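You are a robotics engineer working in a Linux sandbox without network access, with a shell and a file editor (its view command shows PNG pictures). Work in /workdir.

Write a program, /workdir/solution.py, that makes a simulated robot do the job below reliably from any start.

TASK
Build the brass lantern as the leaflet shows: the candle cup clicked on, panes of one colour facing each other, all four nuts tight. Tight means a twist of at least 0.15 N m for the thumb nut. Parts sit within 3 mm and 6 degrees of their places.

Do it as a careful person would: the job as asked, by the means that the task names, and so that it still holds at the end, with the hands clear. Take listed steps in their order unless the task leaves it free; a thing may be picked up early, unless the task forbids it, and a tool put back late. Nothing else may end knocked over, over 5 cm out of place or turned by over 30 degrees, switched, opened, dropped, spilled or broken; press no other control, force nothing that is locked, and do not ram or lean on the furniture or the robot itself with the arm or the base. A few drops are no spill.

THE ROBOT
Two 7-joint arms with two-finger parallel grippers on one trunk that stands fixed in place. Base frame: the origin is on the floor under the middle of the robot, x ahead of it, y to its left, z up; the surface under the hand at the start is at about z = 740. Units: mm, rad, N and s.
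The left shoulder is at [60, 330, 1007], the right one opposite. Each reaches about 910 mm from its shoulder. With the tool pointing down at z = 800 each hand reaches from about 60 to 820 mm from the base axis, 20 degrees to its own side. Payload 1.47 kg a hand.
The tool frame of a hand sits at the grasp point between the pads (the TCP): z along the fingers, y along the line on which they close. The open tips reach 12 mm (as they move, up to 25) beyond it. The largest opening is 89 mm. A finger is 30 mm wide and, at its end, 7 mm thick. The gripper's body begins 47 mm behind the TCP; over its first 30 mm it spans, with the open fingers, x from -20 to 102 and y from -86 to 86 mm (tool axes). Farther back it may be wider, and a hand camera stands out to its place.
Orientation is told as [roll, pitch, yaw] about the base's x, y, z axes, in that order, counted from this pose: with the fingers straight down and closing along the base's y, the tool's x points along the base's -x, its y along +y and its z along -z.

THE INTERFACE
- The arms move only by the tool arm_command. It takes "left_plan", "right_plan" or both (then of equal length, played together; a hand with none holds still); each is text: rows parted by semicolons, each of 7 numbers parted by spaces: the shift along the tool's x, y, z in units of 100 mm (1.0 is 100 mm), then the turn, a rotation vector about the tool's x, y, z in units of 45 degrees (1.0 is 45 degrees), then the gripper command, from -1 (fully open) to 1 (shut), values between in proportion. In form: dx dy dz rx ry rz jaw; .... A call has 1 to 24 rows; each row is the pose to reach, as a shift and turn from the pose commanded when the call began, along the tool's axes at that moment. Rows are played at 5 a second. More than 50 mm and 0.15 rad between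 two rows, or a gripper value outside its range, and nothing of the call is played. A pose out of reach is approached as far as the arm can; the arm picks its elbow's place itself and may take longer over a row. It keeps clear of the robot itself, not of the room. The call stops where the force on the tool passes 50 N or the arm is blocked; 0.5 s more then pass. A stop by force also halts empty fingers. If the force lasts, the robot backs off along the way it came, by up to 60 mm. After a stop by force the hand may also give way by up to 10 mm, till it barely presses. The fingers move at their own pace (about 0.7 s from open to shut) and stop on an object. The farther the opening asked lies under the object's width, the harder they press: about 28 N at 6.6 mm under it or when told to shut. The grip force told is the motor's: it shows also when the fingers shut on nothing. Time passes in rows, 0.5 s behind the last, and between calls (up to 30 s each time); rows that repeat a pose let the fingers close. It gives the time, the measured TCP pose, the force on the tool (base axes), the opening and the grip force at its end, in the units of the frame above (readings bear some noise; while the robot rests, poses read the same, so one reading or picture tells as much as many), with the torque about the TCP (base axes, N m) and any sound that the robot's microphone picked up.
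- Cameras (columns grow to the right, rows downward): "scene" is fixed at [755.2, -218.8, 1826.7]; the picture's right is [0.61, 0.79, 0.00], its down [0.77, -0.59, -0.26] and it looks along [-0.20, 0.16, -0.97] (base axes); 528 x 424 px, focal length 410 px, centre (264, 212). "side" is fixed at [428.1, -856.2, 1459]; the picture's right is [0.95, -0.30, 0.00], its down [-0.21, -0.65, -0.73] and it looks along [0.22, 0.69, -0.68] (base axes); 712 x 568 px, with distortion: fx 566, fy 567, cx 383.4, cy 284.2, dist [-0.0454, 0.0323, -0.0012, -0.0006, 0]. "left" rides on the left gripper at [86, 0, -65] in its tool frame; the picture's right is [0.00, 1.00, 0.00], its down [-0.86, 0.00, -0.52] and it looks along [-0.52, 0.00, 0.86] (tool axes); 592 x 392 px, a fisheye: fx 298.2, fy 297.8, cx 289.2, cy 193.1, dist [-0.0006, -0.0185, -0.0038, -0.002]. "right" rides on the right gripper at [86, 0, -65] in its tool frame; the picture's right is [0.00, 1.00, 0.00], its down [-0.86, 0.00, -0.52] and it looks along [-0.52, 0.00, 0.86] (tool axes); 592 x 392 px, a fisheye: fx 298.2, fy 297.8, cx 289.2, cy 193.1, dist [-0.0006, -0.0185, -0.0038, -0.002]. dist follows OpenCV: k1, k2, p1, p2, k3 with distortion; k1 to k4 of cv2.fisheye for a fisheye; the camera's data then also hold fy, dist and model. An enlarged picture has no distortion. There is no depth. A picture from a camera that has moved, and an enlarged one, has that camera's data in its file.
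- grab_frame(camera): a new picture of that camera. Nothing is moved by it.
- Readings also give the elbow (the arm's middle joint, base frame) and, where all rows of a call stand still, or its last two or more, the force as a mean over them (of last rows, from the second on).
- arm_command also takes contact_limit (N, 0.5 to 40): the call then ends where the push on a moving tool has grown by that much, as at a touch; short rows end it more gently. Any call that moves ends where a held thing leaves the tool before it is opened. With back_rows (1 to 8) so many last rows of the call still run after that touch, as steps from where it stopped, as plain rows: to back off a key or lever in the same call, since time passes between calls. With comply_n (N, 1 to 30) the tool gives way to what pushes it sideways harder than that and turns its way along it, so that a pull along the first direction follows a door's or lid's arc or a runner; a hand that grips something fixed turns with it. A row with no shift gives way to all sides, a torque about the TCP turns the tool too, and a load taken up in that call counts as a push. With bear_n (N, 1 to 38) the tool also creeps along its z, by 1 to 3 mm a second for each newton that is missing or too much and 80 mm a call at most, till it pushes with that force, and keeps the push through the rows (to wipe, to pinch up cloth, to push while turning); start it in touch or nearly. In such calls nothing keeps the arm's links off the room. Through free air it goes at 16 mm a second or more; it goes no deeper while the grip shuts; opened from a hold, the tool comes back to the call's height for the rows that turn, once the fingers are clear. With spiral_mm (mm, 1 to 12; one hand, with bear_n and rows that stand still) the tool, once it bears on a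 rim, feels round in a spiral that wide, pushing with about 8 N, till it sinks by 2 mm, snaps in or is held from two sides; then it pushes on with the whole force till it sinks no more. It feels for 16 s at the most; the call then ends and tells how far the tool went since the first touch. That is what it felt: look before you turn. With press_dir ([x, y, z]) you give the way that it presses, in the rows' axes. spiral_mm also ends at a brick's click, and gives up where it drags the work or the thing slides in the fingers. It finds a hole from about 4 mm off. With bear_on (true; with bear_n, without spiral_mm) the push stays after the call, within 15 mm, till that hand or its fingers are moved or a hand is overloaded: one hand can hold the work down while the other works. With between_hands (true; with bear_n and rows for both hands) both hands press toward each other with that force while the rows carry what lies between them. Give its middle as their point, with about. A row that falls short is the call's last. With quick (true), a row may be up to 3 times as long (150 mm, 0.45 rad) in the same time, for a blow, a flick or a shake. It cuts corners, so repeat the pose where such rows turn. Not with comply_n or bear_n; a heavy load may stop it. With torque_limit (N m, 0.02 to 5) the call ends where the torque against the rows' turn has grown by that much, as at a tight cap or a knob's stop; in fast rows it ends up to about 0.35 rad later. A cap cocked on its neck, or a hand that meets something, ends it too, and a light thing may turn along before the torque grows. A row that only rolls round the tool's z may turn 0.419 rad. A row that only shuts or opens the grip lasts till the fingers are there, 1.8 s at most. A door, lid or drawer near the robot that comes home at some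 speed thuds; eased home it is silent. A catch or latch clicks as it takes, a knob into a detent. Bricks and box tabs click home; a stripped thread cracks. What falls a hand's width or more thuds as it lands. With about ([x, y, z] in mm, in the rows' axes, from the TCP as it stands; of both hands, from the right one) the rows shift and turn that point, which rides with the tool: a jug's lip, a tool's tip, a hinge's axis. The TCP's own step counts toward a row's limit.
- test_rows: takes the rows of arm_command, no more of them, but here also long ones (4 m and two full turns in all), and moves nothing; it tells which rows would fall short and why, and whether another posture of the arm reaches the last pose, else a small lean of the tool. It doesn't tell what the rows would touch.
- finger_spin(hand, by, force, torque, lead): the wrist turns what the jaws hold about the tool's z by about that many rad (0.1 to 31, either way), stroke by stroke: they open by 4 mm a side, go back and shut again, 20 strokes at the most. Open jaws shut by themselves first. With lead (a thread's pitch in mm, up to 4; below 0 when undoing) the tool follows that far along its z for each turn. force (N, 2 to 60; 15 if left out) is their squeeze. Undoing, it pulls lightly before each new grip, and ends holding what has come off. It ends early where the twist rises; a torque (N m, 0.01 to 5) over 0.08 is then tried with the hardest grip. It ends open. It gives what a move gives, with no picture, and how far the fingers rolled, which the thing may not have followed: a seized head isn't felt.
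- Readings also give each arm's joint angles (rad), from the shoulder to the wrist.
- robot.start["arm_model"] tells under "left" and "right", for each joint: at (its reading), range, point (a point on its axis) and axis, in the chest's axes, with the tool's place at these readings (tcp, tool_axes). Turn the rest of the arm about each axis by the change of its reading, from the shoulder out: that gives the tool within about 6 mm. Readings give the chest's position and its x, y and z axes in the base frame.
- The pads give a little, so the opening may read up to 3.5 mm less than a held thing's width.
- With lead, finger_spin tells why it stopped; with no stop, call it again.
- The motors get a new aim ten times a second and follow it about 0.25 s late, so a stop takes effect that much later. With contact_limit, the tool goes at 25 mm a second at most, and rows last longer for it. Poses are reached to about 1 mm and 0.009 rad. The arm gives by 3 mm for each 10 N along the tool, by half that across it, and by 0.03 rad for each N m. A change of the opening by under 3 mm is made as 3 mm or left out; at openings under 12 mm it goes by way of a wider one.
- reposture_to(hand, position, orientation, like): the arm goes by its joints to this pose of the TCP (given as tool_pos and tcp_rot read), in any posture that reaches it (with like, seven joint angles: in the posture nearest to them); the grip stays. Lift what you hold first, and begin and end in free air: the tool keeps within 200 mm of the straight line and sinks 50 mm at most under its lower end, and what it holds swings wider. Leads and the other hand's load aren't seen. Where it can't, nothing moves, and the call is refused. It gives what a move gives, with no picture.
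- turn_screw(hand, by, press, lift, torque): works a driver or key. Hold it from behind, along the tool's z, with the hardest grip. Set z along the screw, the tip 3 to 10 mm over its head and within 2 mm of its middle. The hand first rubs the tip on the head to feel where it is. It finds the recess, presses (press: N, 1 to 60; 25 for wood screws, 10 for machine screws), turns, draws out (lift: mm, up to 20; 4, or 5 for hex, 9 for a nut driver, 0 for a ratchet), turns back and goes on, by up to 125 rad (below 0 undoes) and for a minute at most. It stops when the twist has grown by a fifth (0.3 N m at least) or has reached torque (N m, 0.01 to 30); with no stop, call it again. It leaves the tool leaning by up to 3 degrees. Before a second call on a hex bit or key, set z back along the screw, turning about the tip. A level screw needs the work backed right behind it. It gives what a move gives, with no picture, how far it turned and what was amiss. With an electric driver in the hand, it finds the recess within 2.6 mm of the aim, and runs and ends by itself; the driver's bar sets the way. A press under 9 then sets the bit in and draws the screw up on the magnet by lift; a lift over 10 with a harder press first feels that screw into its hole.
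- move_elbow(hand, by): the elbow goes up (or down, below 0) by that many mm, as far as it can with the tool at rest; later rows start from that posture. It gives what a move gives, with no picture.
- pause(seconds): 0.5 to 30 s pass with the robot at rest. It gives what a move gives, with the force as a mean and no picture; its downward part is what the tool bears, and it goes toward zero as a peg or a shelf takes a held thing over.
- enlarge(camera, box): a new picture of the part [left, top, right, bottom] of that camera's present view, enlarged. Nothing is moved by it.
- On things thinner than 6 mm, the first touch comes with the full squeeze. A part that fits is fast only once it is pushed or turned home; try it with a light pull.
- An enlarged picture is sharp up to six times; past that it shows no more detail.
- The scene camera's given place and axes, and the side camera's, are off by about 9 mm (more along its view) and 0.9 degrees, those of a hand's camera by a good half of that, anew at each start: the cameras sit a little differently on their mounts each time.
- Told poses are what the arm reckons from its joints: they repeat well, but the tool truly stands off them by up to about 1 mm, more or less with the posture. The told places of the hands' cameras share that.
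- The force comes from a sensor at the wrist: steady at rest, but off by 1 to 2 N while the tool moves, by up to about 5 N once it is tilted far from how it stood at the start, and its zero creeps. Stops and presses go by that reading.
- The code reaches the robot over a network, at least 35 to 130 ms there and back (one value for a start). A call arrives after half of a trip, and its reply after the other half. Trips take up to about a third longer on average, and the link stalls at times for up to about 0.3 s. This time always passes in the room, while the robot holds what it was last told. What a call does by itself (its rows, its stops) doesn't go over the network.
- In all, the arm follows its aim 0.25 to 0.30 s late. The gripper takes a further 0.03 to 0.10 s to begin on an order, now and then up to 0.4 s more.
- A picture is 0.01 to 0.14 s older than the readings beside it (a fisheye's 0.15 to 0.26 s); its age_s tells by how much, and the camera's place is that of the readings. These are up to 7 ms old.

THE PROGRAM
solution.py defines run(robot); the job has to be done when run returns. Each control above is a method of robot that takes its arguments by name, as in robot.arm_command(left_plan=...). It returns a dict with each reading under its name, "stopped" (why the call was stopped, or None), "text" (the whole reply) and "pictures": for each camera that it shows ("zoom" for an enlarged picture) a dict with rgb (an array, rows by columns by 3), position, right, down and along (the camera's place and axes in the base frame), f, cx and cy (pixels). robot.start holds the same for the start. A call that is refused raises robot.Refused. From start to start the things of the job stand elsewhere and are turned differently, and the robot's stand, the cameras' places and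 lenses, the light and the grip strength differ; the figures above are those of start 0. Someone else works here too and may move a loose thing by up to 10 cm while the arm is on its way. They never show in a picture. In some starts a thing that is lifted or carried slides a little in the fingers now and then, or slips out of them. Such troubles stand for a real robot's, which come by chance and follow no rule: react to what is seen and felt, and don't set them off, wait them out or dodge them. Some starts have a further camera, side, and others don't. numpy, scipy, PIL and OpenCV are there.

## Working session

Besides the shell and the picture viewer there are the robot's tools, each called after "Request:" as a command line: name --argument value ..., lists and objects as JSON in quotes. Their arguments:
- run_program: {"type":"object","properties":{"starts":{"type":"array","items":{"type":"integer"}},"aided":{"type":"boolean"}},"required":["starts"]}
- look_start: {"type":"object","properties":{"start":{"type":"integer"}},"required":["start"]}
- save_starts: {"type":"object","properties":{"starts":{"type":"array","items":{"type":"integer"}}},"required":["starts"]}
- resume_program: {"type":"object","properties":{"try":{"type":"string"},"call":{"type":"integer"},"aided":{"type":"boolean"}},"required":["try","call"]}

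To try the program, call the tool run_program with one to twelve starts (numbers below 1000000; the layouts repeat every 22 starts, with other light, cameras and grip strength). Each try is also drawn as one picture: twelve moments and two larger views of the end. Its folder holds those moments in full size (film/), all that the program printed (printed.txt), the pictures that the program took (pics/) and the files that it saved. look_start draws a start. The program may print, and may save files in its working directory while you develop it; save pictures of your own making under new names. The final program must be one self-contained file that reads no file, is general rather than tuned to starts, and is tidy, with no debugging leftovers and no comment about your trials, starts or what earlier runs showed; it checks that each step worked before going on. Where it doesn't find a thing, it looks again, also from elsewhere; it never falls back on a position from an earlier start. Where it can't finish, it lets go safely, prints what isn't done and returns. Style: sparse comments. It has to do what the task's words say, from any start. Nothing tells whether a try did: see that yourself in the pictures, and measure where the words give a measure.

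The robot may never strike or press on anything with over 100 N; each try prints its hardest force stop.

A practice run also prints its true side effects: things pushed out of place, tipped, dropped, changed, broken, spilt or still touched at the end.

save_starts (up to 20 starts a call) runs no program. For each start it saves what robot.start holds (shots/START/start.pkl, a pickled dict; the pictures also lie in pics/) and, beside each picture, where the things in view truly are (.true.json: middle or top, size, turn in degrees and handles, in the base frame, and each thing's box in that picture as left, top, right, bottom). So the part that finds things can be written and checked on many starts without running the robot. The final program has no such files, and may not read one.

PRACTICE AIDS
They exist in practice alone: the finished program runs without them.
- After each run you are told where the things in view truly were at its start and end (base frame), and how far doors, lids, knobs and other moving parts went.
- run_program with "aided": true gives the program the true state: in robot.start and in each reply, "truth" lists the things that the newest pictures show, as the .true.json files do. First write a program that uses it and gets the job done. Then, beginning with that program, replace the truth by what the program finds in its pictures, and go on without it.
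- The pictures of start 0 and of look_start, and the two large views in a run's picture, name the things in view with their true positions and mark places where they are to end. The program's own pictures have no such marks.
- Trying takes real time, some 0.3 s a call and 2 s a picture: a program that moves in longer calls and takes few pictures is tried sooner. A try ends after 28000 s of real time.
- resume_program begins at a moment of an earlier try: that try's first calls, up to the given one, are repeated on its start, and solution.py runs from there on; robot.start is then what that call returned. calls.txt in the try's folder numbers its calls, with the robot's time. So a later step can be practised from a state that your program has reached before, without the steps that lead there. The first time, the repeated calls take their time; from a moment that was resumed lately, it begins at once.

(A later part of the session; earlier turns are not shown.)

```bash
cd /workdir; sed -n 1,470p src/h_job.py
```

```text
# ---------------------------------------------------------------- the job

# The height over the table of each part's underside where it meets the lantern, and where it ends.
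HEIGHTS = {
    "cup": (33, FLOOR_Z), "candle": (51, 36), "post": (ROD_TOP_Z, FLOOR_Z), "panel": (POST_TOP_Z, FLOOR_Z),
    "pane": (POST_TOP_Z, FLOOR_Z + 36), "roof": (ROD_TOP_Z, POST_TOP_Z), "nut": (ROD_TOP_Z, ROOF_TOP_Z),
}
OVER_RODS = ROD_TOP_Z + 14
SIDES = [turn(Z, k * np.pi / 2) @ shift(y=50) for k in range(4)]
Step = namedtuple("Step", "kind colour place")
STEPS = ([Step("cup", "brass", np.eye(4)), Step("candle", "white", np.eye(4))]
         + [Step("post", "dark", shift(*rod)) for rod in RODS]
         + [Step("panel", "brass", side) for side in SIDES]
         + [Step("pane", colour, side) for colour, side in zip(("blue", "orange") * 2, SIDES)]
         + [Step("roof", "brass", np.eye(4))]
         + [Step("nut", "brass", shift(*rod)) for rod in RODS])
NUDGES = [(0, 0), (0, 0), (1.3, 0), (-1.3, 0), (0, 1.3), (0, -1.3)]
PITCH, TWIST = 1.0, 0.3
# With a safe grip on a panel the hand would meet the candle. So it slides this far alone, or its pane pushes it home.
PANEL_GAP = 8


def seats_of(step):
    return alike(step.kind, shift(z=HEIGHTS[step.kind][1]) @ step.place)


def fills(part, step):
    return part.kind == step.kind and part.seat is not None and norm((part.seat - step.place)[:2, 3]) < 1


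class Builder:
    def __init__(self, robot):
        self.robot, self.readings = robot, dict(robot.start)
        self.hands = [Hand(robot, name, self.readings) for name in ("left", "right")]
        self.parts, self.refuted, self.tries, self.misses = [], [], 0, 0
        self.outline = self.places = self.margins = self.site = None

    def loose(self, kind, colour=None):
        return [part for part in self.parts
                if part.kind == kind and part.seat is None and colour in (None, part.colour)]

    @property
    def foot(self):
        return self.loose("foot")[0]

    @property
    def built(self):
        return [part for part in self.parts if part.seat is not None]

    @property
    def undone(self):
        return [step for step in STEPS if not any(part.home and fills(part, step) for part in self.built)]

    @property
    def due(self):
        """The steps of the leaflet's first unfinished stage; their order is free."""
        undone = self.undone
        return [step for step in undone if step.kind == undone[0].kind]

    @property
    def slots(self):
        return [rack.pose @ shift(x, y, BOARD - TABLE) @ turn(Z, np.pi / 2) for rack in self.loose("rack") for x, y in HOLDERS]

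    @property
    def carrier(self):
        return next((hand for hand in self.hands if hand.load), None)

    def other(self, hand):
        return self.hands[hand is self.hands[0]]

    def besides(self, *parts):
        return [part for part in self.parts if part not in parts]

    # ------------------------------------------------------------ moving about

    def room(self, hand, T):
        others = self.besides(hand.load)
        gap = clearance(gripper_shape(round(max(hand.width, hand.opening))), T, others)
        return min(gap, clearance(hand.load.shape, T @ hand.in_hand, others)) if hand.load else gap

    def lifted(self, hand, T, level):
        """The pose raised till nothing of the hand or its load is under the level."""
        points = [apply(T, gripper_shape(round(hand.opening)).corners)]
        if hand.load:
            points.append(apply(T @ hand.in_hand, hand.load.shape.corners))
        return hand.within_reach(shift(z=max(level - np.vstack(points)[:, 2].min(), 0)) @ T)

    def on_own_side(self, hand, T):
        beyond = (self.foot.pose[1, 3] - apply(T, [(0, 0, 0), (0, 0, -247)])[:, 1]) * hand.side
        return beyond.max() < 90

    def park(self, hand):
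        if hand.role != "parked":
            self.travel(hand, tool_pose((350, 440 * hand.side, 1020), 0.5 * hand.side), "parked")

    def travel(self, hand, goal, role="working"):
        """Only one hand works over the table at a time."""
        other = self.other(hand)
        if role == "working" and not (other.role == "watching" and self.on_own_side(hand, goal)):
            self.park(other)
        hand.role = role
        if hand.wound(role == "working"):
            high = self.lifted(hand, hand.aim, 1000)
            if high[2, 3] > hand.aim[2, 3] + 10:
                self.check(hand, hand.move(high))
            self.check(hand, hand.unwind())
        self.check(hand, hand.move(*self.route(hand, goal), still=2))

    def route(self, hand, goal):
        """Poses that lead to the goal clear of all that is known. A load is carried no higher than it need be."""
        poses, heights = [hand.aim, *hand.path([goal], 35, 0.11)], []
        for T in poses:
            if hand.load and T is not poses[0] and T is not poses[-1]:
                T = shift(z=min(hand.aim[2, 3], goal[2, 3]) - T[2, 3]) @ T
            for level in range(800 if self.parts else 920, 1000, 20):
                high = self.lifted(hand, T, level)
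                if self.room(hand, high) > 13:
                    break
            heights.append(high[2, 3])
        heights = np.minimum(np.maximum.accumulate(heights), np.maximum.accumulate(heights[::-1])[::-1])
        poses = [hand.within_reach(shift(z=height - T[2, 3]) @ T) for T, height in zip(poses, maximum_filter1d(heights, 3))]
        return [T for T in poses if min(norm(T - hand.aim), norm(T - goal)) > 0.05] + [goal]

    def check(self, hand, stopped=None):
        part = hand.load
        if part:
            if stopped:
                hand.grip(0)
            part.pose = hand.pose @ hand.in_hand
            if hand.opening < 0.3 * hand.grasp.width:
                hand.load = None
                raise Mishap(f"the {part.kind} slipped out of the fingers", part)
        if stopped:
            raise Mishap(f"the {hand.name} hand was stopped: {stopped}")

    def feel(self, hand, goal, slow=(0,), force=4):
        """A straight move that ends at a touch; it goes slowly round the given distances from its end.

        Tells how far short of the goal the touch was."""
        way = goal[:3, 3] - hand.aim[:3, 3]
        left, poses = norm(way), []
        while left > 0 or not poses:
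            ahead = min([left - mark - 5 for mark in slow if left > mark - 4] + [40])
            left = max(left - max(ahead, 2.5), 0)
            poses.append(frame(goal[:3, 3] - unit(way) * left, goal[:3, :3]))
        hand.play(poses[:24], contact_limit=force)
        self.check(hand)
        return (goal[:3, 3] - hand.pose[:3, 3]) @ unit(way)

    def sink(self, hand, level, slow, force):
        return self.feel(hand, shift(z=level - hand.aim[2, 3]) @ hand.aim, slow, force)

    def withdraw(self, hand):
        """Straight up, till the hand and its load are clear of the lantern and of what else is near."""
        near = [part.corners[:, 2].max() for part in self.besides(hand.load)
                if norm((part.middle - hand.aim[:3, 3])[:2]) < part.shape.radius + 20]
        goal = self.lifted(hand, hand.aim, max(near + [BOARD + 20]) + 14)
        if norm(goal - hand.aim) > 1:
            self.check(hand, hand.move(goal, stride=20 if hand.load else 30, still=2))

    # ------------------------------------------------------------ looking

    def look_from(self, hand, T, detail=None):
        for _ in range(10):
            T = hand.within_reach(T)
            if not self.parts or self.room(hand, T) > 25:
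                break
            T = shift(z=20) @ T
        self.travel(hand, T)
        return hand.picture(detail, 15)

    def tour(self, hand, turned=0):
        return [self.look_from(hand, viewpoint(at, swing + turned, raised)) for at, swing, raised in VIEWPOINTS[hand.name]]

    def look_round(self, point, swings=(-100, -35, 35, 100), detail=None):
        hand = self.carrier or min(self.hands, key=lambda hand: norm(point - hand.shoulder) - 80 * (hand.role == "working"))
        hand.width = hand.width if hand.load else WIDEST
        bearing = hand.bearing(frame(point)) / DEG
        return [self.look_from(hand, viewpoint(point, bearing + swing, 20 - abs(swing) / 7, 270), detail) for swing in swings]

    def lacking(self, kind, colour):
        return STOCK[kind, colour] - sum((part.kind, part.colour) == (kind, colour) for part in self.parts)

    def missing(self):
        return [Part(*sort) for sort in STOCK if self.lacking(*sort)]

    def take_stock(self):
        views = []
        for hand in self.hands:
            own = self.tour(hand)
            hand.mount = calibrate(own, hand.lens)
            for view in own:
                view.pose = view.told @ hand.mount
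            hand.table = table_colour(own)
            for view in own:
                view.table = hand.table
            views += own
        survey = Survey(views, WORK_AREA)
        self.outline = survey.table_outline()
        self.register(survey)
        self.places, self.margins = survey.table_top(self.outline, self.parts)
        self.search(views)

    def register(self, survey, after_mishap=False):
        """Forgets the loose parts that the survey doesn't show in their places, and finds the missing ones."""
        for part in self.besides(self.carrier and self.carrier.load, *self.built):
            views = survey.showing(part.middle, 420)
            if len(views) < 2:
                continue
            if part.kind == "foot":
                self.find_lantern(survey)
            elif not self.refit(part, views, (2.5, 1.5, 1), 0.3):
                self.parts.remove(part)
        doubtful = []
        for sample in self.missing():
            count = self.lacking(sample.kind, sample.colour)
            found = survey.find(sample, count + (sample.kind in LOOKALIKES), self.parts, self.outline)
            if after_mishap and sample.kind in HEIGHTS:
                former = [part for part in self.refuted[-1:] if part.kind == sample.kind]
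                found += survey.tumbled(sample, found[:3] + former, self.parts, self.outline)
                found += self.on_lantern(sample, survey.showing(self.foot.middle))
            elif sample.kind not in LOOKALIKES:
                self.admit([part for part in found if part.score > 0.55])
            doubtful += [part for part in found if part.tint(survey.showing(part.middle), self.parts) > 0.25]
        for _ in range(12):
            doubtful = sorted(filter(self.wanted, doubtful), key=lambda part: -part.score)
            if doubtful:
                rivals = [part for part in doubtful if norm(part.middle - doubtful[0].middle) < doubtful[0].shape.radius]
                doubtful = [part for part in doubtful if part not in rivals]
                self.admit(self.inspect(rivals))

    def inspect(self, rivals):
        """The sightings of one place that enlarged pictures bear out; one that has led to a mishap counts for less."""
        views = self.look_round(rivals[0].middle, (-70, 0, 70), np.vstack([part.corners for part in rivals]))
        for part in rivals:
            self.refit(part, views, (2.5, 1.5, 1, 0.6), 0)
            part.score *= np.interp(part.tint(views, self.parts), (0.1, 0.6), (0, 1))
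            part.score -= 0.04 * (part.propped + sum(norm(old.middle - part.middle) < 5 for old in self.refuted))
        return [part for part in rivals if part.score > 0.35]

    def on_lantern(self, sample, views):
        """Brass parts in a seat or lying on the foot or the roof, where their colour doesn't give them away."""
        if sample.colour != "brass" or len(views) < 3:
            return []
        lantern = self.lantern
        views = [view.ignoring(lantern.shape, lantern.pose) for view in views]
        base = self.foot.pose @ shift(z=ROOF_TOP_Z if sample.kind == "nut" else FLOOR_Z)
        fits = [sample.at(base @ shift(*0.6 * rod) @ pose).fit(views, self.parts, (11, 11, 0.5, 1, 1, 4)).search(3)
                for rod in RODS for pose in rests(sample) if sample.kind != "roof"]
        fits = [sample.at(fit.pose).fit(views, self.parts, (2, 2, 2, 5, 5, 4)).search(2, 600).search(1.2, 400).refine()
                for fit in sorted(fits, key=lambda fit: -fit.score)[:10]]
        fits += [self.seat_fit(sample, seats_of(step)[0], views) for step in self.due if step.kind == sample.kind]
        found = [sample.at(fit.pose) for fit in fits]
        for part, fit in zip(found, fits):
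            part.score, part.propped = fit.score + 0.15, True
        return [part for part in found if part.score > 0.4]

    def wanted(self, part):
        return self.lacking(part.kind, part.colour) and not any(overlap(part, old) for old in self.parts)

    def admit(self, found):
        """Takes in the surest sightings; the cup looks like a nut, but no nut like the cup."""
        for part in filter(self.wanted, sorted(found, key=lambda part: 0.1 * (part.kind == "nut") - part.score)):
            slot = self.slot_of(part)
            if slot is not None:
                part.pose, part.propped = slot, False
            self.parts.append(part)
            if part.propped:
                self.note_seat(part)

    def note_seat(self, part):
        """A part may have fallen into a place of its own."""
        entry, height = HEIGHTS[part.kind]
        for step, pose in product(self.due, part.twins):
            seat = min(seats_of(step), key=lambda seat: norm(rotvec(inv(self.foot.pose @ seat) @ pose)))
            offset = inv(self.foot.pose @ seat) @ pose
            if (step[:2] == (part.kind, part.colour) and norm(offset[:2, 3]) < 3 and norm(rotvec(offset)) < 0.2
                    and offset[2, 3] < entry - height - 3):
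                self.seat(part, seat, pose)

    def seat(self, part, seat, pose):
        rise = (pose - self.foot.pose @ seat)[2, 3]
        part.seat, part.rise = seat, rise * (rise > 2.5 + PANEL_GAP * (part.kind == "panel"))
        part.pose = self.foot.pose @ shift(z=part.rise) @ seat

    def seat_fit(self, part, seat, views):
        """The best fit of the part in the seat, at any height."""
        entry, height = HEIGHTS[part.kind]
        fits = [part.at(self.foot.pose @ shift(z=rise) @ seat).fit(views, self.besides(part), (0.5, 0.5, 1.5, 0.3, 0.3, 1))
                for rise in np.arange(0, entry - height - 2, 4)]
        if fits[0].search(1, 200).refine().score > 0.45 and part.kind != "nut":
            return fits[0]
        return max([fits[0]] + [fit.search(1, 200).refine() for fit in fits[1:]], key=lambda fit: fit.score)

    def seen_in(self, part, seat, views):
        """Whether the views show the part in the seat; notes how far down it is."""
        fit = self.seat_fit(part, seat, views)
        if fit.score > 0.25:
            self.seat(part, seat, fit.pose)
        return fit.score > 0.25

    def slot_of(self, part):
        """The pose in which a sheet that is in a slot of the rack would stand straight."""
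        for slot, pose in product(self.slots, part.twins) if part.kind in SHEETS else ():
            offset = inv(slot) @ pose
            if norm(offset[:3, 3] * [1, 1.6, 1]) < 9 and abs(offset[0, 0]) > 0.98 and offset[2, 2] > 0.97:
                return slot @ turn(Z, np.pi * (offset[0, 0] < 0))
        return None

    def search(self, views):
        """Looks over the whole table again, from other places, while parts are missing."""
        for turned in (25, -25):
            if self.missing() and not self.carrier:
                views = views[-11:] + [view for hand in self.hands for view in self.tour(hand, turned)]
                self.register(Survey(views, WORK_AREA), bool(self.loose("foot")))
        if self.missing():
            self.refuted = []

    def refit(self, part, views, reaches, least):
        """Corrects a loose part's pose, if the views show it near there."""
        slot, others = self.slot_of(part), self.besides(part)
        if slot is not None:
            seen = part.at(slot).fit(views, others, (1, 0.4, 0.4, 4, 0.3, 0.3), slot @ shift(z=7))
            seen.search(reaches[0]).refine(reaches[1:])
        elif part.propped:
            seen = part.fit(views, others, (2, 2, 1.5, 2, 2, 2)).search(reaches[0]).refine(reaches[1:])
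            seen.score -= 0.03 * max(sunk(part.at(seen.pose), others) - 2.5, 0)
        else:
            rolled = [part.at(frame(part.middle) @ pose) for pose in rests(part)] if part.kind in LOOKALIKES else []
            seen = likeliest([part.at(part.pose), *rolled], views, others, reaches)
        part.score, part.pose = seen.score, seen.pose if seen.score > least else part.pose
        return seen.score > least

    def sight_rack(self, view, slot):
        """Measures the rack's place near a slot; tells by how much it was off."""
        rack = self.loose("rack")[0]
        fit = rack.fit([view], self.parts, (2, 2, 0.3, 0.05, 0.05, 0.5), frame(slot[:3, 3])).search(1.5).refine()
        if fit.score < 0.25:
            raise Mishap("the rack is not where it was", rack)
        change, rack.pose = fit.pose @ inv(rack.pose), fit.pose
        return change

    def sight(self, hand, part):
        """Brings a part's pose up to date from a close picture."""
        if part.seat is not None:
            return self.sight_lantern(hand.picture(self.foot.corners))
        slot = self.slot_of(part)
        view = hand.picture(part.corners, 22 if slot is None else 45)
        if slot is not None:
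            part.pose = self.sight_rack(view, slot) @ slot
        if not self.refit(part, [view], (2, 1.3, 0.8, 0.5), 0.4 if slot is None else 0.25):
            raise Mishap(f"the {part.kind} is not where it was", part)
        if part.kind == "candle" and self.wick_sign(view, part.flipped) > self.wick_sign(view, part.pose):
            part.pose = part.flipped

    def wick_sign(self, view, pose):
        """Over 0 if the view shows a wick on a candle in that pose, under 0 if it shows that there is none."""
        fit = Part("wick", "white", pose).fit([view], self.parts, (0.5, 0.5, 0.5, 0, 0, 0)).search(0.6, 400)
        return sum(e.agreement(0.1).sum() - 0.2 * len(e.index) for e, _ in fit.edges(100))

    def sight_thread(self, hand, seat):
        """The roof has play on the rods, so a nut is aimed by its own rod."""
        rod = Part("thread", "brass", self.foot.pose @ shift(*seat[:2, 3]))
        fit = rod.fit([hand.picture(rod.corners, 25)], self.parts, (1.2, 1.2, 0.3, 0, 0, 0)).search(1).refine()
        if fit.score > 0.25:
            self.foot.pose = fit.pose @ shift(*-seat[:2, 3])

    @property
    def lantern(self):
        shape = merged([(self.foot.shape, np.eye(4))] + [(part.shape, shift(z=part.rise) @ part.seat) for part in self.built])
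        return Part("lantern", "brass", upright(self.foot.pose, 100), shape)

    def lantern_in(self, views):
        """The foot's pose as the views show it, with all that is on it."""
        fit = self.lantern.fit(views, self.besides(self.foot, *self.built), (2.5, 2.5, 1.2, 0.3, 0.3, 1.5))
        if fit.search(2).refine().score < 0.3:
            raise Mishap("the lantern is not where it was", self.foot)
        return fit.pose

    def sight_lantern(self, *views):
        self.foot.pose = self.lantern_in(views)
        for part in self.built:
            part.pose = self.foot.pose @ shift(z=part.rise) @ part.seat

    def find_lantern(self, survey):
        try:
            self.sight_lantern(*survey.showing(self.foot.middle))
        except Mishap:
            for found in survey.find(self.lantern, 1, self.besides(self.foot, *self.built), self.outline):
                turned = heading(found.pose[:3, 0]) - heading(self.foot.pose[:3, 0])
                self.foot.pose = found.pose @ turn(Z, wrap(turned, np.pi / 2) - turned)
                self.sight_lantern(*survey.showing(self.foot.middle))

    def tied(self, view):
        """The view, shifted so that it shows the lantern where another view did."""
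        view.pose = self.foot.pose @ inv(self.lantern_in([view])) @ view.pose
        return view

    def sight_load(self, views, hand):
        """Measures how the part lies in the fingers."""
        part, tool = hand.load, views[0].tool
        part.pose = tool @ hand.in_hand
        near, far = (part.fit(views, self.built, spread, tool @ shift(z=12)).search(spread[0]).search(1.5).refine()
                     for spread in ((1.5, 0.15, 3, 0.3, 1.5, 0.4), (5, 0.2, 8, 0.5, 6, 0.6)))
        fit = far if far.score > near.score + 0.05 else near
        if fit.score < 0.2:
            raise Mishap(f"the {part.kind} is not seen in the fingers")
        part.pose, hand.grasp = fit.pose, hand.grasp._replace(pose=inv(fit.pose) @ tool)

    def second_view(self, hand, points):
        """The other hand's view of the lantern, from across the first hand's line of sight."""
        other = self.other(hand)
        poses = lookouts(other, self.foot.pose)
        along = abs(unit(((poses @ LENS)[:, :3, 3] - self.foot.middle) * [1, 1, 0]) @ hand.aim[:3, 0])
        away = norm(poses[:, :3, 3] - other.aim[:3, 3], axis=1)
        spines = [apply(T, np.outer(np.arange(0, 301, 50), -Z)) for T in (hand.aim, *poses)]
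        apart = np.array([cdist(spines[0], spine).min() for spine in spines[1:]])
        best = (other.strain(poses) + 2 * np.maximum(along - 0.75, 0) + np.minimum(away, 30) / 200
                + np.maximum(240 - apart, 0) / 40).argmin()
        if away[best] > 20:
            self.travel(other, poses[best], "watching")
        view = other.picture(points)
        view.fingers.append((gripper_shape(round(hand.opening)), hand.pose))
        return view

    # ------------------------------------------------------------ picking and placing

    def easiest(self, part, targets, rises, by=None, obstacles=None, **wishes):
        """The (hand, grasp, target) that takes the part to one of the targets most easily, or None."""
        ways, first, by = [], part.pose, by or self.hands
        for hand, part.pose in [(hand, first) for hand in self.hands if hand.load is part] or product(by, part.twins):
            way = hand in by and plan(hand, part, targets, rises, obstacles or self.parts, tries=self.tries, **wishes)
            if way:
                ways.append((way[0] + 0.1 * (hand.role != "working"), part.pose, (hand, *way[1:])))
        _, part.pose, way = min(ways, key=lambda way: way[0], default=(0, first, None))
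        return way

    def take(self, part, choose):
        """Grips the part by the grasp that choose gives; tells the hand and the part's target."""
        for _ in range(3):
            way = choose()
            if not way:
                raise NoWay(f"no grasp suits the {part.kind}", part)
            hand, grasp, target = way
            if hand.load:
                return hand, target
            hand.width = grasp.opening
            self.travel(hand, part.gripped @ grasp.pose @ shift(z=-HOVER))
            self.sight(hand, part)
            goal = part.gripped @ grasp.pose
            change = inv(hand.aim) @ goal @ shift(z=-HOVER)
            if norm(change[:3, 3]) < 12 and norm(rotvec(change)) < 0.17 and approach_room(grasp.opening, goal, self.parts) > 1.5:
                break
        else:
            raise Mishap(f"the {part.kind}'s pose is unclear", part)
        self.close_in(hand, part, grasp)
        return hand, target

    def close_in(self, hand, part, grasp):
        goal, hand.tare = part.gripped @ grasp.pose, hand.read("force")[2]
        self.check(hand, hand.move(goal @ shift(z=-40)))
        if self.feel(hand, goal, (0, 20)) > 4:
            hand.move(goal @ shift(z=-HOVER))
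            raise Mishap(f"the fingers met something beside the {part.kind}", part)
        if part.kind in SHEETS and grasp.width > 5:
            grasp = self.reach_round_edges(hand, part, grasp)
        if not max(0.55 * grasp.width, grasp.width - 3.5) < hand.grip(0) < grasp.width + 1.8:
            hand.grip(grasp.opening)
            hand.move(goal @ shift(z=-HOVER))
            raise Mishap(f"the fingers missed the {part.kind}", part)
```

```bash
cd /workdir; sed -n 471,920p src/h_job.py
```

```text
        hand.load, part.seat, part.propped = part, None, False
        hand.grasp = Grasp(grasp.pose, hand.opening, released(grasp.width, grasp.opening))

    def reach_round_edges(self, hand, part, grasp):
        """Feels for what a flat sheet lies on, so that the fingertips just skim it as they shut."""
        growth = shift(z=tip_depth(grasp.width) - tip_depth(grasp.opening))
        inward = part.pose[:3, 1] * np.sign(part.pose[:3, 1] @ hand.aim[:3, 2])
        self.feel(hand, frame(7 * inward) @ hand.aim @ growth, (0, 8), 3)
        hand.move(frame(-0.2 * inward) @ hand.pose @ inv(growth))
        return grasp._replace(pose=inv(part.pose) @ hand.pose)

    def lift(self, hand):
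        """Raises the load off the ground; if it is too heavy, it has caught on something and is put back."""
        part, start = hand.load, hand.aim
        if part.corners[:, 2].min() < BOARD + LIFT - 10:
            self.check(hand, hand.move(shift(z=LIFT) @ start, stride=15))
            if hand.tare - hand.read("force")[2] > (6.5 if part.kind == "roof" else 4):
                self.feel(hand, start, (0, 10), 10)
                self.let_go(hand)
                raise Mishap(f"the {part.kind} is caught on something", part)

    def let_go(self, hand):
        self.check(hand)
        hand.load = None
        hand.grip(hand.grasp.opening)
        self.withdraw(hand)

    def free_room(self, part, heights):
        """How far each place on the table is from the other parts that stand higher than it."""
        points = np.vstack([apply(other.pose, other.shape.hull) for other in self.besides(part)])
        room = np.zeros(len(heights))
        for height in np.unique(heights):
            tree = cKDTree(points[points[:, 2] > height + 5, :2])
            room[heights == height] = tree.query(self.places[heights == height, :2])[0]
        return room

    def discomfort(self, part, hands):
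        """How badly each place on the table suits the part, and whether it is flat, free and in reach."""
        heights = ground(self.places, self.parts)
        size = part.shape.radius + 10
        flat = np.all([ground(self.places + step, self.parts) == heights for step in polygon(size, 0, 8)], 0)
        track = np.linspace(self.foot.pose[:2, 3], self.site, 8)
        room = np.minimum(self.free_room(part, heights), cKDTree(track).query(self.places[:, :2])[0] - 95)
        far = np.min([norm((self.places - hand.shoulder)[:, :2], axis=1) for hand in hands], 0)
        cost = (2 * np.maximum(abs(far - 590) - 50, 0) + norm(self.places - part.middle, axis=1) / 4
                + 3 * np.maximum(size + 50 - room, 0) + 5 * np.maximum(size + 35 - self.margins, 0))
        return cost, flat & (room > min(size, 50)) & (self.margins > min(size, 50)) & (far < 690)

    def spots(self, part, hands):
        """A few places from which one of the hands can take the part."""
        cost, usable = self.discomfort(part, hands)
        found = []
        while len(found) < 5 and usable.any():
            place = self.places[usable][cost[usable].argmin()]
            found.append(np.r_[place[:2], ground([place], self.parts)])
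            usable &= norm(self.places - place, axis=1) > 40
        return found

    def ready(self, part, pose, hands):
        """Whether a hand could reach in over the end of the lying part, as it must to stand it up."""
        axis = pose[:3, 0 if part.kind in SHEETS else 2]
        place = apply(pose, part.shape.middle if part.kind in SHEETS else HOLDS[part.kind][0].place[:3, 3])
        lean, opening = (20, 88) if part.kind in SHEETS else (50, 40)
        picks = [tool_pose(place + 25 * Z, heading(axis) + flip, lean * DEG * np.cross(Z, axis)) for flip in (0, np.pi)]
        return any(min(hand.strain(T) for hand in hands) < 1.5 and clearance(gripper_shape(opening), T, self.besides(part)) > 8
                   for T in picks)

    def havens(self, part, hands):
        """Groups of poses, with their costs, in which the part can be left for one of the hands; the best first.

        A sheet that lies flat comes to a hand by way of the other one."""
        if part.kind in SHEETS:
            others = [other for other in self.besides(part) if other.kind not in TRAYS]
            yield [(pose, min(norm(slot[:3, 3] - hand.shoulder) for hand in hands) / 200) for slot in self.slots
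                   if clearance(SHAPES["pane"], shift(z=14) @ slot, others) > 6 for pose in alike(part.kind, slot)]
            hands = [self.other(hand) for hand in hands]
        spots = list(enumerate(self.spots(part, hands)))
        if part.kind not in SHEETS:
            yield [(frame(spot) @ resting(part, 0, yaw), 0.1 * rank) for rank, spot in spots for yaw in range(0, 360, 15)]
        lying = [(frame(spot) @ resting(part, 90, yaw), 0.1 * rank) for rank, spot in spots for yaw in range(0, 360, 20)]
        lying = [(pose, cost + 2 * (not self.ready(part, pose, hands))) for pose, cost in lying]
        for drop in (0, 6):
            yield [(shift(z=drop) @ pose @ turn(Z, roll), cost) for pose, cost in lying for roll in (0, np.pi)]

    def way_aside(self, part, hands, **wishes):
        groups = (zip(*group) for group in self.havens(part, hands) if group)
        return next(filter(None, (self.easiest(part, targets, (28,), extra=costs, **wishes) for targets, costs in groups)), None)

    def set_aside(self, part, hands):
        """Leaves the part where one of the hands can take it anew."""
        hand, target = self.take(part, lambda: self.way_aside(part, hands))
        self.lift(hand)
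        self.travel(hand, shift(z=28) @ target @ hand.grasp.pose)
        view = hand.picture(np.vstack([part.corners, part.at(target).corners]), 20)
        if hand.grasp.width > 5:
            with suppress(Mishap):
                self.sight_load([view], hand)
        slotted = self.slot_of(part.at(target)) is not None
        if slotted:
            target = frame(self.nudge(hand)) @ self.sight_rack(view, target) @ target
        self.check(hand, hand.move(shift(z=20) @ target @ hand.grasp.pose))
        if self.sink(hand, hand.aim[2, 3] - 24, (4, 18), 4 + 3 * slotted) > 11 and self.misses % 4 < 3:
            self.misses += 1
            raise Mishap(f"the {part.kind} met something on its way down")
        self.let_go(hand)
        self.misses = 0

    def way_out(self, part):
        """The (hand, first pose, step) of a push that takes the part to where it can be gripped, or else far."""
        costs, tree = self.discomfort(part, self.hands)[0], cKDTree(self.places[:, :2])
        options = {}
        for hand, first, step, strain in pushes(self.hands, part, self.parts):
            place = tree.query((part.middle + step)[:2])[1]
            option = strain + costs[place] / 100 + 0.2 * self.tries * RANDOM.random(), hand, first, step
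            if self.margins[place] > 45 and option[0] < options.get(tuple(step), [np.inf])[0]:
                options[tuple(step)] = option
        if not options:
            raise Mishap(f"the {part.kind} can't be gripped or pushed", part)
        options = sorted(options.values(), key=lambda option: option[0])[:30]
        for _, hand, first, step in options:
            moved = part.at(frame(step - 12 * unit(step)) @ part.pose)
            if self.easiest(moved, [moved.pose], (), obstacles=[moved, *self.besides(part)]):
                return hand, first, step
        return min(options, key=lambda option: option[0] - norm(option[3]) / 30)[1:]

    def shove(self, part):
        """Pushes a part that the fingers can't get round."""
        hand, first, step = self.way_out(part)
        hand.width = 0
        self.travel(hand, shift(z=40) @ first)
        if self.feel(hand, first, (0, 15), 3) < 6:
            hand.move(frame(0.6 * Z) @ hand.aim, frame(step + 6 * unit(step) + 0.6 * Z) @ hand.aim, stride=10, contact_limit=3)
        self.withdraw(hand)
        raise Mishap(f"the {part.kind} had to be pushed free", part)

    def nudge(self, hand):
        """A small level shift, another one after each miss."""
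        return hand.aim[:3, :2] @ NUDGES[self.misses % len(NUDGES)] * [1, 1, 0]

    # ------------------------------------------------------------ building

    def secure_nuts(self):
        """Moves the nuts that lie on the brink of the board, from where they could roll off the table."""
        self.put_down()
        for nut in sorted(self.loose("nut"), key=lambda nut: nut.middle[0]):
            under = ground(nut.middle + polygon(14, 0, 8), self.parts)
            if np.ptp(under) > 0 and nut.middle[2] > TABLE + 17 and nut.pose[2, 2] < 0.95:
                with suppress(NoWay):
                    self.set_aside(nut, self.hands)

    def choose_site(self):
        """The place for the foot that both arms reach best."""
        far = np.max([norm((self.places - hand.shoulder)[:, :2], axis=1) for hand in self.hands], 0)
        room = self.free_room(self.foot, self.places[:, 2]) * (ground(self.places, self.parts) == TABLE)
        cost = far + 10 * np.maximum(82 - self.margins, 0) + 12 * np.maximum(110 - room, 0)
        self.site = self.places[cost.argmin(), :2]

    def fetch_foot(self):
        """Slides the foot to its site by a rod."""
        foot = self.foot
        for _ in range(4):
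            way = np.r_[self.site - foot.pose[:2, 3], 0]
            if norm(way) < 15:
                return
            rod = max(RODS, key=lambda rod: foot.pose[:3, :2] @ rod @ way)
            lead = foot.pose[:3, :2] @ rod
            angle = wrap(heading(lead) - heading(way))
            swung = 2 * np.arctan(np.tan(angle / 2) * np.exp(-norm(way) / 200)) - angle
            pull = frame(way + rot(Z * swung) @ lead - lead)
            options = []
            for hand, quarter, pitch in product(self.hands, range(4), (0, 10, 20, 30)):
                grasp = tool_pose((*rod, 124), quarter * np.pi / 2) @ turn(Y, pitch * DEG) @ shift(z=-12)
                T = foot.pose @ grasp
                cost = sum(hand.strain(P) for P in (T, T @ shift(z=-80), pull @ T)) + 0.1 * (hand.role != "working")
                options.append((cost, hand, grasp))
            _, hand, grasp = min(options, key=lambda option: option[0])
            hand.width = 30
            self.travel(hand, foot.pose @ grasp @ shift(z=-75))
            self.sight_lantern(hand.picture(foot.corners))
            self.check(hand, hand.move(foot.pose @ grasp @ shift(z=-55)))
            if self.feel(hand, foot.pose @ grasp, ()) > 4 or not 5 < hand.grip(0) < 9:
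                raise Mishap("the fingers missed the rod", foot)
            stopped = hand.move(shift(z=1) @ pull @ hand.aim, stride=14)
            hand.grip(30)
            pivot = hand.pose @ inv(grasp) @ shift(*rod, 124)
            self.check(hand, hand.move(hand.aim @ shift(z=-75), still=2))
            view = hand.picture()
            guesses = [foot.at(shift(*pivot[:2, 3], TABLE) @ turn(Z, heading(foot.pose[:3, 0]) + extra * DEG) @ shift(*-rod))
                       for extra in range(-50, 51, 4)]
            foot.pose = likeliest(guesses, [view], self.besides(foot), (3, 2, 1)).pose
            self.sight_lantern(view)
            self.check(hand, stopped)

    def height_over(self, part, seat):
        """How far over the seat the part is; infinite if it isn't in line with it."""
        offset = inv(self.foot.pose @ seat) @ part.pose
        return offset[2, 3] if norm(offset[:2, 3]) < 3 and offset[2, 2] > 0.99 else np.inf

    def measure(self, hand):
        """Measures the lantern and the load over it, from two sides."""
        part = hand.load
        points = np.vstack([part.corners, self.foot.corners])
        own, second = hand.picture(points, 12), self.second_view(hand, points)
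        if part.kind == "roof":
            # The roof hides the lantern from its own hand, so it is the roof that ties the views together.
            self.sight_load([own], hand)
            seen = part.fit([second], self.built, (2, 2, 2, 0.3, 0.3, 0.3)).search(2).refine().pose
            second.pose = part.pose @ inv(seen) @ second.pose
            self.sight_lantern(own, second)
        else:
            self.sight_lantern(own)
            self.sight_load([own, self.tied(second)], hand)

    def line_up(self, hand, seat, depth):
        """Brings the load to just over the mouth of its seat."""
        def over(rise):
            return self.foot.pose @ shift(z=rise) @ seat @ hand.grasp.pose

        self.travel(hand, over(OVER_RODS - seat[2, 3]))
        self.measure(hand)
        if seat[2, 3] + depth < POST_TOP_Z:
            self.check(hand, hand.move(over(OVER_RODS - seat[2, 3]), still=0))
            self.check(hand, hand.move(over(depth + 14), contact_limit=4, still=2))
            self.sight_lantern(hand.picture(self.foot.corners[self.foot.corners[:, 2] < TABLE + 40], 12))
        elif hand.load.kind == "nut":
            self.sight_thread(hand, seat)
        self.check(hand, hand.move(frame(self.nudge(hand)) @ over(depth + 7), stride=20))

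    def thread(self, hand, seat, depth):
        """Starts a sheet into its grooves. A corner that catches turns it almost unfelt, so it is looked at."""
        self.sink(hand, hand.aim[2, 3] - 18, (4, 11), 7)
        self.measure(hand)
        corners = apply(inv(self.foot.pose @ seat) @ hand.load.pose, [(-42.5, 0, 0), (42.5, 0, 0)])
        if corners[:, 2].max() > depth - 3 or np.ptp(corners[:, 2]) > 5 or self.height_over(hand.load, seat) > depth:
            self.misses += 1
            raise Mishap(f"the {hand.load.kind} didn't enter its grooves")

    def lower(self, hand, seat, depth):
        """Lowers the load into its seat, whose mouth is depth over it."""
        home, kind = hand.pose[2, 3] - (hand.load.pose - self.foot.pose @ seat)[2, 3], hand.load.kind
        first = {"panel": PANEL_GAP, "nut": 5, "candle": 2}.get(kind, 4)
        for _ in range(4):
            short = first + self.sink(hand, home + first, (depth - first,), 20 if kind == "candle" else 12)
            if not first + 3 < short < depth - 4 or kind == "nut":
                break
            hand.move(frame(0.15 * hand.read("force") * [1, 1, 0] + 2 * Z) @ hand.aim, still=0)
        if short > depth - 4:
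            self.misses += 1
            raise Mishap(f"the {kind} didn't go in")
        if kind != "panel" and short < 6:
            self.sink(hand, home - 5, (0, 8), 5)

    def click_on(self, hand):
        for force in (30, 38):
            hand.play([shift(z=-2 * k) @ hand.aim for k in range(1, 16)], contact_limit=force)
            if "snap" in self.readings["text"] or self.feel(hand, shift(z=7) @ hand.aim, (0, 5), 3) > 2:
                return
        raise Mishap("the cup didn't click on")

    def screw_down(self, hand, seat):
        lowest = (self.foot.pose @ seat)[2, 3] + 34
        hand.load, hand.width = None, hand.grasp.opening
        for _ in range(7):
            if hand.aim[2, 3] < lowest and hand.opening > hand.grasp.width + 4:
                self.check(hand, hand.move(shift(z=lowest + 2 - hand.aim[2, 3]) @ hand.aim))
            if "twist" in (hand.act("finger_spin", by=16, lead=PITCH, torque=TWIST)["stopped"] or ""):
                return True
        return False

    def confirm(self, hand, part, seat):
        """Looks whether the part is in its seat, and how far down."""
        points = np.vstack([part.corners, self.foot.corners])
        views = [] if part.kind == "roof" else [hand.picture(points, 12)]
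        return self.seen_in(part, seat, [self.tied(view) for view in views + [self.second_view(hand, points)]])

    def candidates(self):
        """The parts that could go in next, the most urgent first."""
        begun = [part for part in self.built if not part.home]
        if self.carrier or begun:
            return [self.carrier.load] if self.carrier else begun
        wanted = {step[:2] for step in self.due}
        if not any(self.loose(*sort) for sort in wanted):
            self.search([])
        return sorted((part for sort in wanted for part in self.loose(*sort)), key=lambda part: (
            not part.propped, self.slot_of(part) is None, min(norm(part.middle - hand.shoulder) for hand in self.hands)))

    def way_in(self, part, seats, **wishes):
        """The (hand, grasp, seat) that takes the part into one of the seats, or None."""
        gap = PANEL_GAP * (part.kind == "panel")
        base = self.foot.pose @ shift(z=gap)
        way = self.easiest(part, [base @ seat for seat in seats], (OVER_RODS - seats[0][2, 3] - gap,),
                           allowed=from_above if part.kind == "nut" else lambda poses: poses[:, 2, 2] < -0.7, **wishes)
        return way and (way[0], way[1], inv(base) @ way[2])

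    def offer(self, giver, tool, seats):
        """The giver's load at that tool pose, and the grasp by which the other hand could take it to a seat."""
        sheet = giver.load.at(tool @ giver.in_hand)
        fingers = [Part("hand", None, tool @ shift(x), gripper_shape(round(giver.grasp.width + 8))) for x in (-3, 3)]
        way = self.way_in(sheet, seats, by=[self.other(giver)], obstacles=[sheet, *fingers, *self.besides(giver.load)])
        return way and (sheet.pose, way[1])

    def hand_over(self, part, seats, takers):
        """Takes a sheet by an end and passes it to the other hand, which grips it by a long edge."""
        giver, _ = self.take(part, lambda: self.way_aside(part, takers, by=[self.other(hand) for hand in takers], allowed=by_an_end))
        self.lift(giver)
        taker = self.other(giver)
        free = (T for T in meetings(giver, taker, self.foot.pose[:2, 3]) if self.room(giver, T) > 25)
        meeting = next((T for T in islice(free, 0, 120, 6) if self.offer(giver, T, seats)), None)
        if meeting is None:
            raise NoWay(f"the hands can't meet over the {part.kind}")
        self.travel(giver, meeting)
        self.sight_load([giver.picture(part.corners, 20)], giver)
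        offer = self.offer(giver, giver.pose, seats)
        if not offer:
            raise NoWay(f"the {part.kind} has shifted in the fingers")
        pose, grasp = offer
        taker.width = grasp.opening
        self.travel(taker, pose @ grasp.pose @ shift(z=-75), "taking")
        self.check(giver)
        part.pose, taker.role = pose, "working"
        self.close_in(taker, part, grasp)
        giver.load = None
        giver.grip(giver.grasp.width + 8)
        self.check(giver, giver.move(giver.aim @ shift(z=-50)))

    def fetch(self, part, seats):
        """Takes the part by a grasp that lets it go into its seat, after a change of grasp if need be."""
        for _ in range(3):
            try:
                return self.take(part, lambda: self.way_in(part, seats))
            except NoWay:
                if part.seat is not None:
                    raise
            top = self.foot.pose @ tool_pose((*seats[0][:2, 3], OVER_RODS + 2 * part.shape.middle[2] + 10), 0)
            hands = sorted(self.hands, key=lambda hand: -hand.posture(top)[0])
            hands = hands if hands[1].posture(top)[0] > 15 else hands[:1]
            if part.kind in SHEETS:
                with suppress(NoWay):
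                    self.hand_over(part, seats, hands)
                    continue
            self.set_aside(part, hands)
        return self.take(part, lambda: self.way_in(part, seats))

    def put_in(self, part, seats):
        """Takes the part into its seat as far as one grasp allows; tells whether it is home."""
        kind, depth = part.kind, HEIGHTS[part.kind][0] - seats[0][2, 3]
        begun = part.seat is not None
        hand, seat = self.fetch(part, [part.seat] if begun else seats)
        if not begun:
            self.lift(hand)
            self.line_up(hand, seat, depth)
            if kind in SHEETS:
                self.thread(hand, seat, depth)
        self.lower(hand, seat, depth)
        if kind == "cup":
            self.click_on(hand)
        part.fast = kind != "nut" or self.screw_down(hand, seat)
        self.let_go(hand)
        if not self.confirm(hand, part, seat):
            raise Mishap(f"the {kind} is not in its place", part)
        return part.home

    def fit_next(self):
        parts = self.candidates()
        for part in parts:
            step = next(step for step in self.due if step.colour == part.colour and (part.seat is None or fills(part, step)))
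            try:
                if not any(self.put_in(part, seats_of(step)) for _ in range(2)):
                    raise Mishap(f"the {part.kind} is not home")
                return
            except NoWay:
                if self.carrier or part.seat is not None:
                    raise
        if not parts:
            raise Mishap(f"no {self.due[0].kind} is to be found")
        self.shove(parts[self.tries % len(parts)])

    def recover(self, mishap):
        for hand in sorted(self.hands, key=lambda hand: hand.role == "working"):
            if hand.role == "watching" and self.tries > 2:
                self.park(hand)
            if hand.role == "working":
                if not hand.load and hand.width == 0:
                    hand.grip(hand.grasp.opening if hand.grasp else 30)
                self.withdraw(hand)
        part = mishap.part
        if part:
            views = self.look_round(part.middle)
            if part.kind in HEIGHTS and part in self.besides(self.carrier and self.carrier.load):
                if part.seat is None or not self.seen_in(part, part.seat, views):
                    self.parts.remove(part)
                    self.refuted.append(part)
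            self.register(Survey(views, WORK_AREA), True)
            if self.lacking(part.kind, part.colour):
                self.search(views)
        if self.tries % 8 == 7:
            self.put_down()

    def persist(self, step, *arguments):
        """Does the step, and tries again after each mishap."""
        trouble, self.misses = None, 0
        for self.tries in range(20):
            try:
                if trouble:
                    self.recover(trouble)
                return step(*arguments)
            except Mishap as mishap:
                trouble = mishap
        raise trouble

    def build(self):
        self.take_stock()
        if not self.loose("foot"):
            raise Mishap("the foot is not to be found")
        self.choose_site()
        self.persist(self.secure_nuts)
        self.persist(self.fetch_foot)
        while self.undone:
            self.persist(self.fit_next)

    def put_down(self):
        if self.carrier:
            self.set_aside(self.carrier.load, self.hands)

    def stand_clear(self):
        for hand in sorted(self.hands, key=lambda hand: hand.role != "working"):
            self.park(hand)


def from_above(poses):
    return (poses[:, 2, 2] < -0.998) & (poses[:, 2, 3] > 31) & (abs(poses[:, :2, 3]).max(1) < 2.5)


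def by_an_end(poses):
    return abs(poses[:, 0] @ (0, 0, 20, 1)) > 18


def run(robot):
    builder = Builder(robot)
    for stage in (builder.build, lambda: builder.persist(builder.put_down), lambda: builder.persist(builder.stand_clear)):
        try:
            stage()
        except (Mishap, robot.Refused) as trouble:
            print(f"Gave up: {trouble}.")
    left = [step.kind for step in builder.undone]
    print(f"Not fitted: {', '.join(left)}." if left else "The lantern is built.")
```

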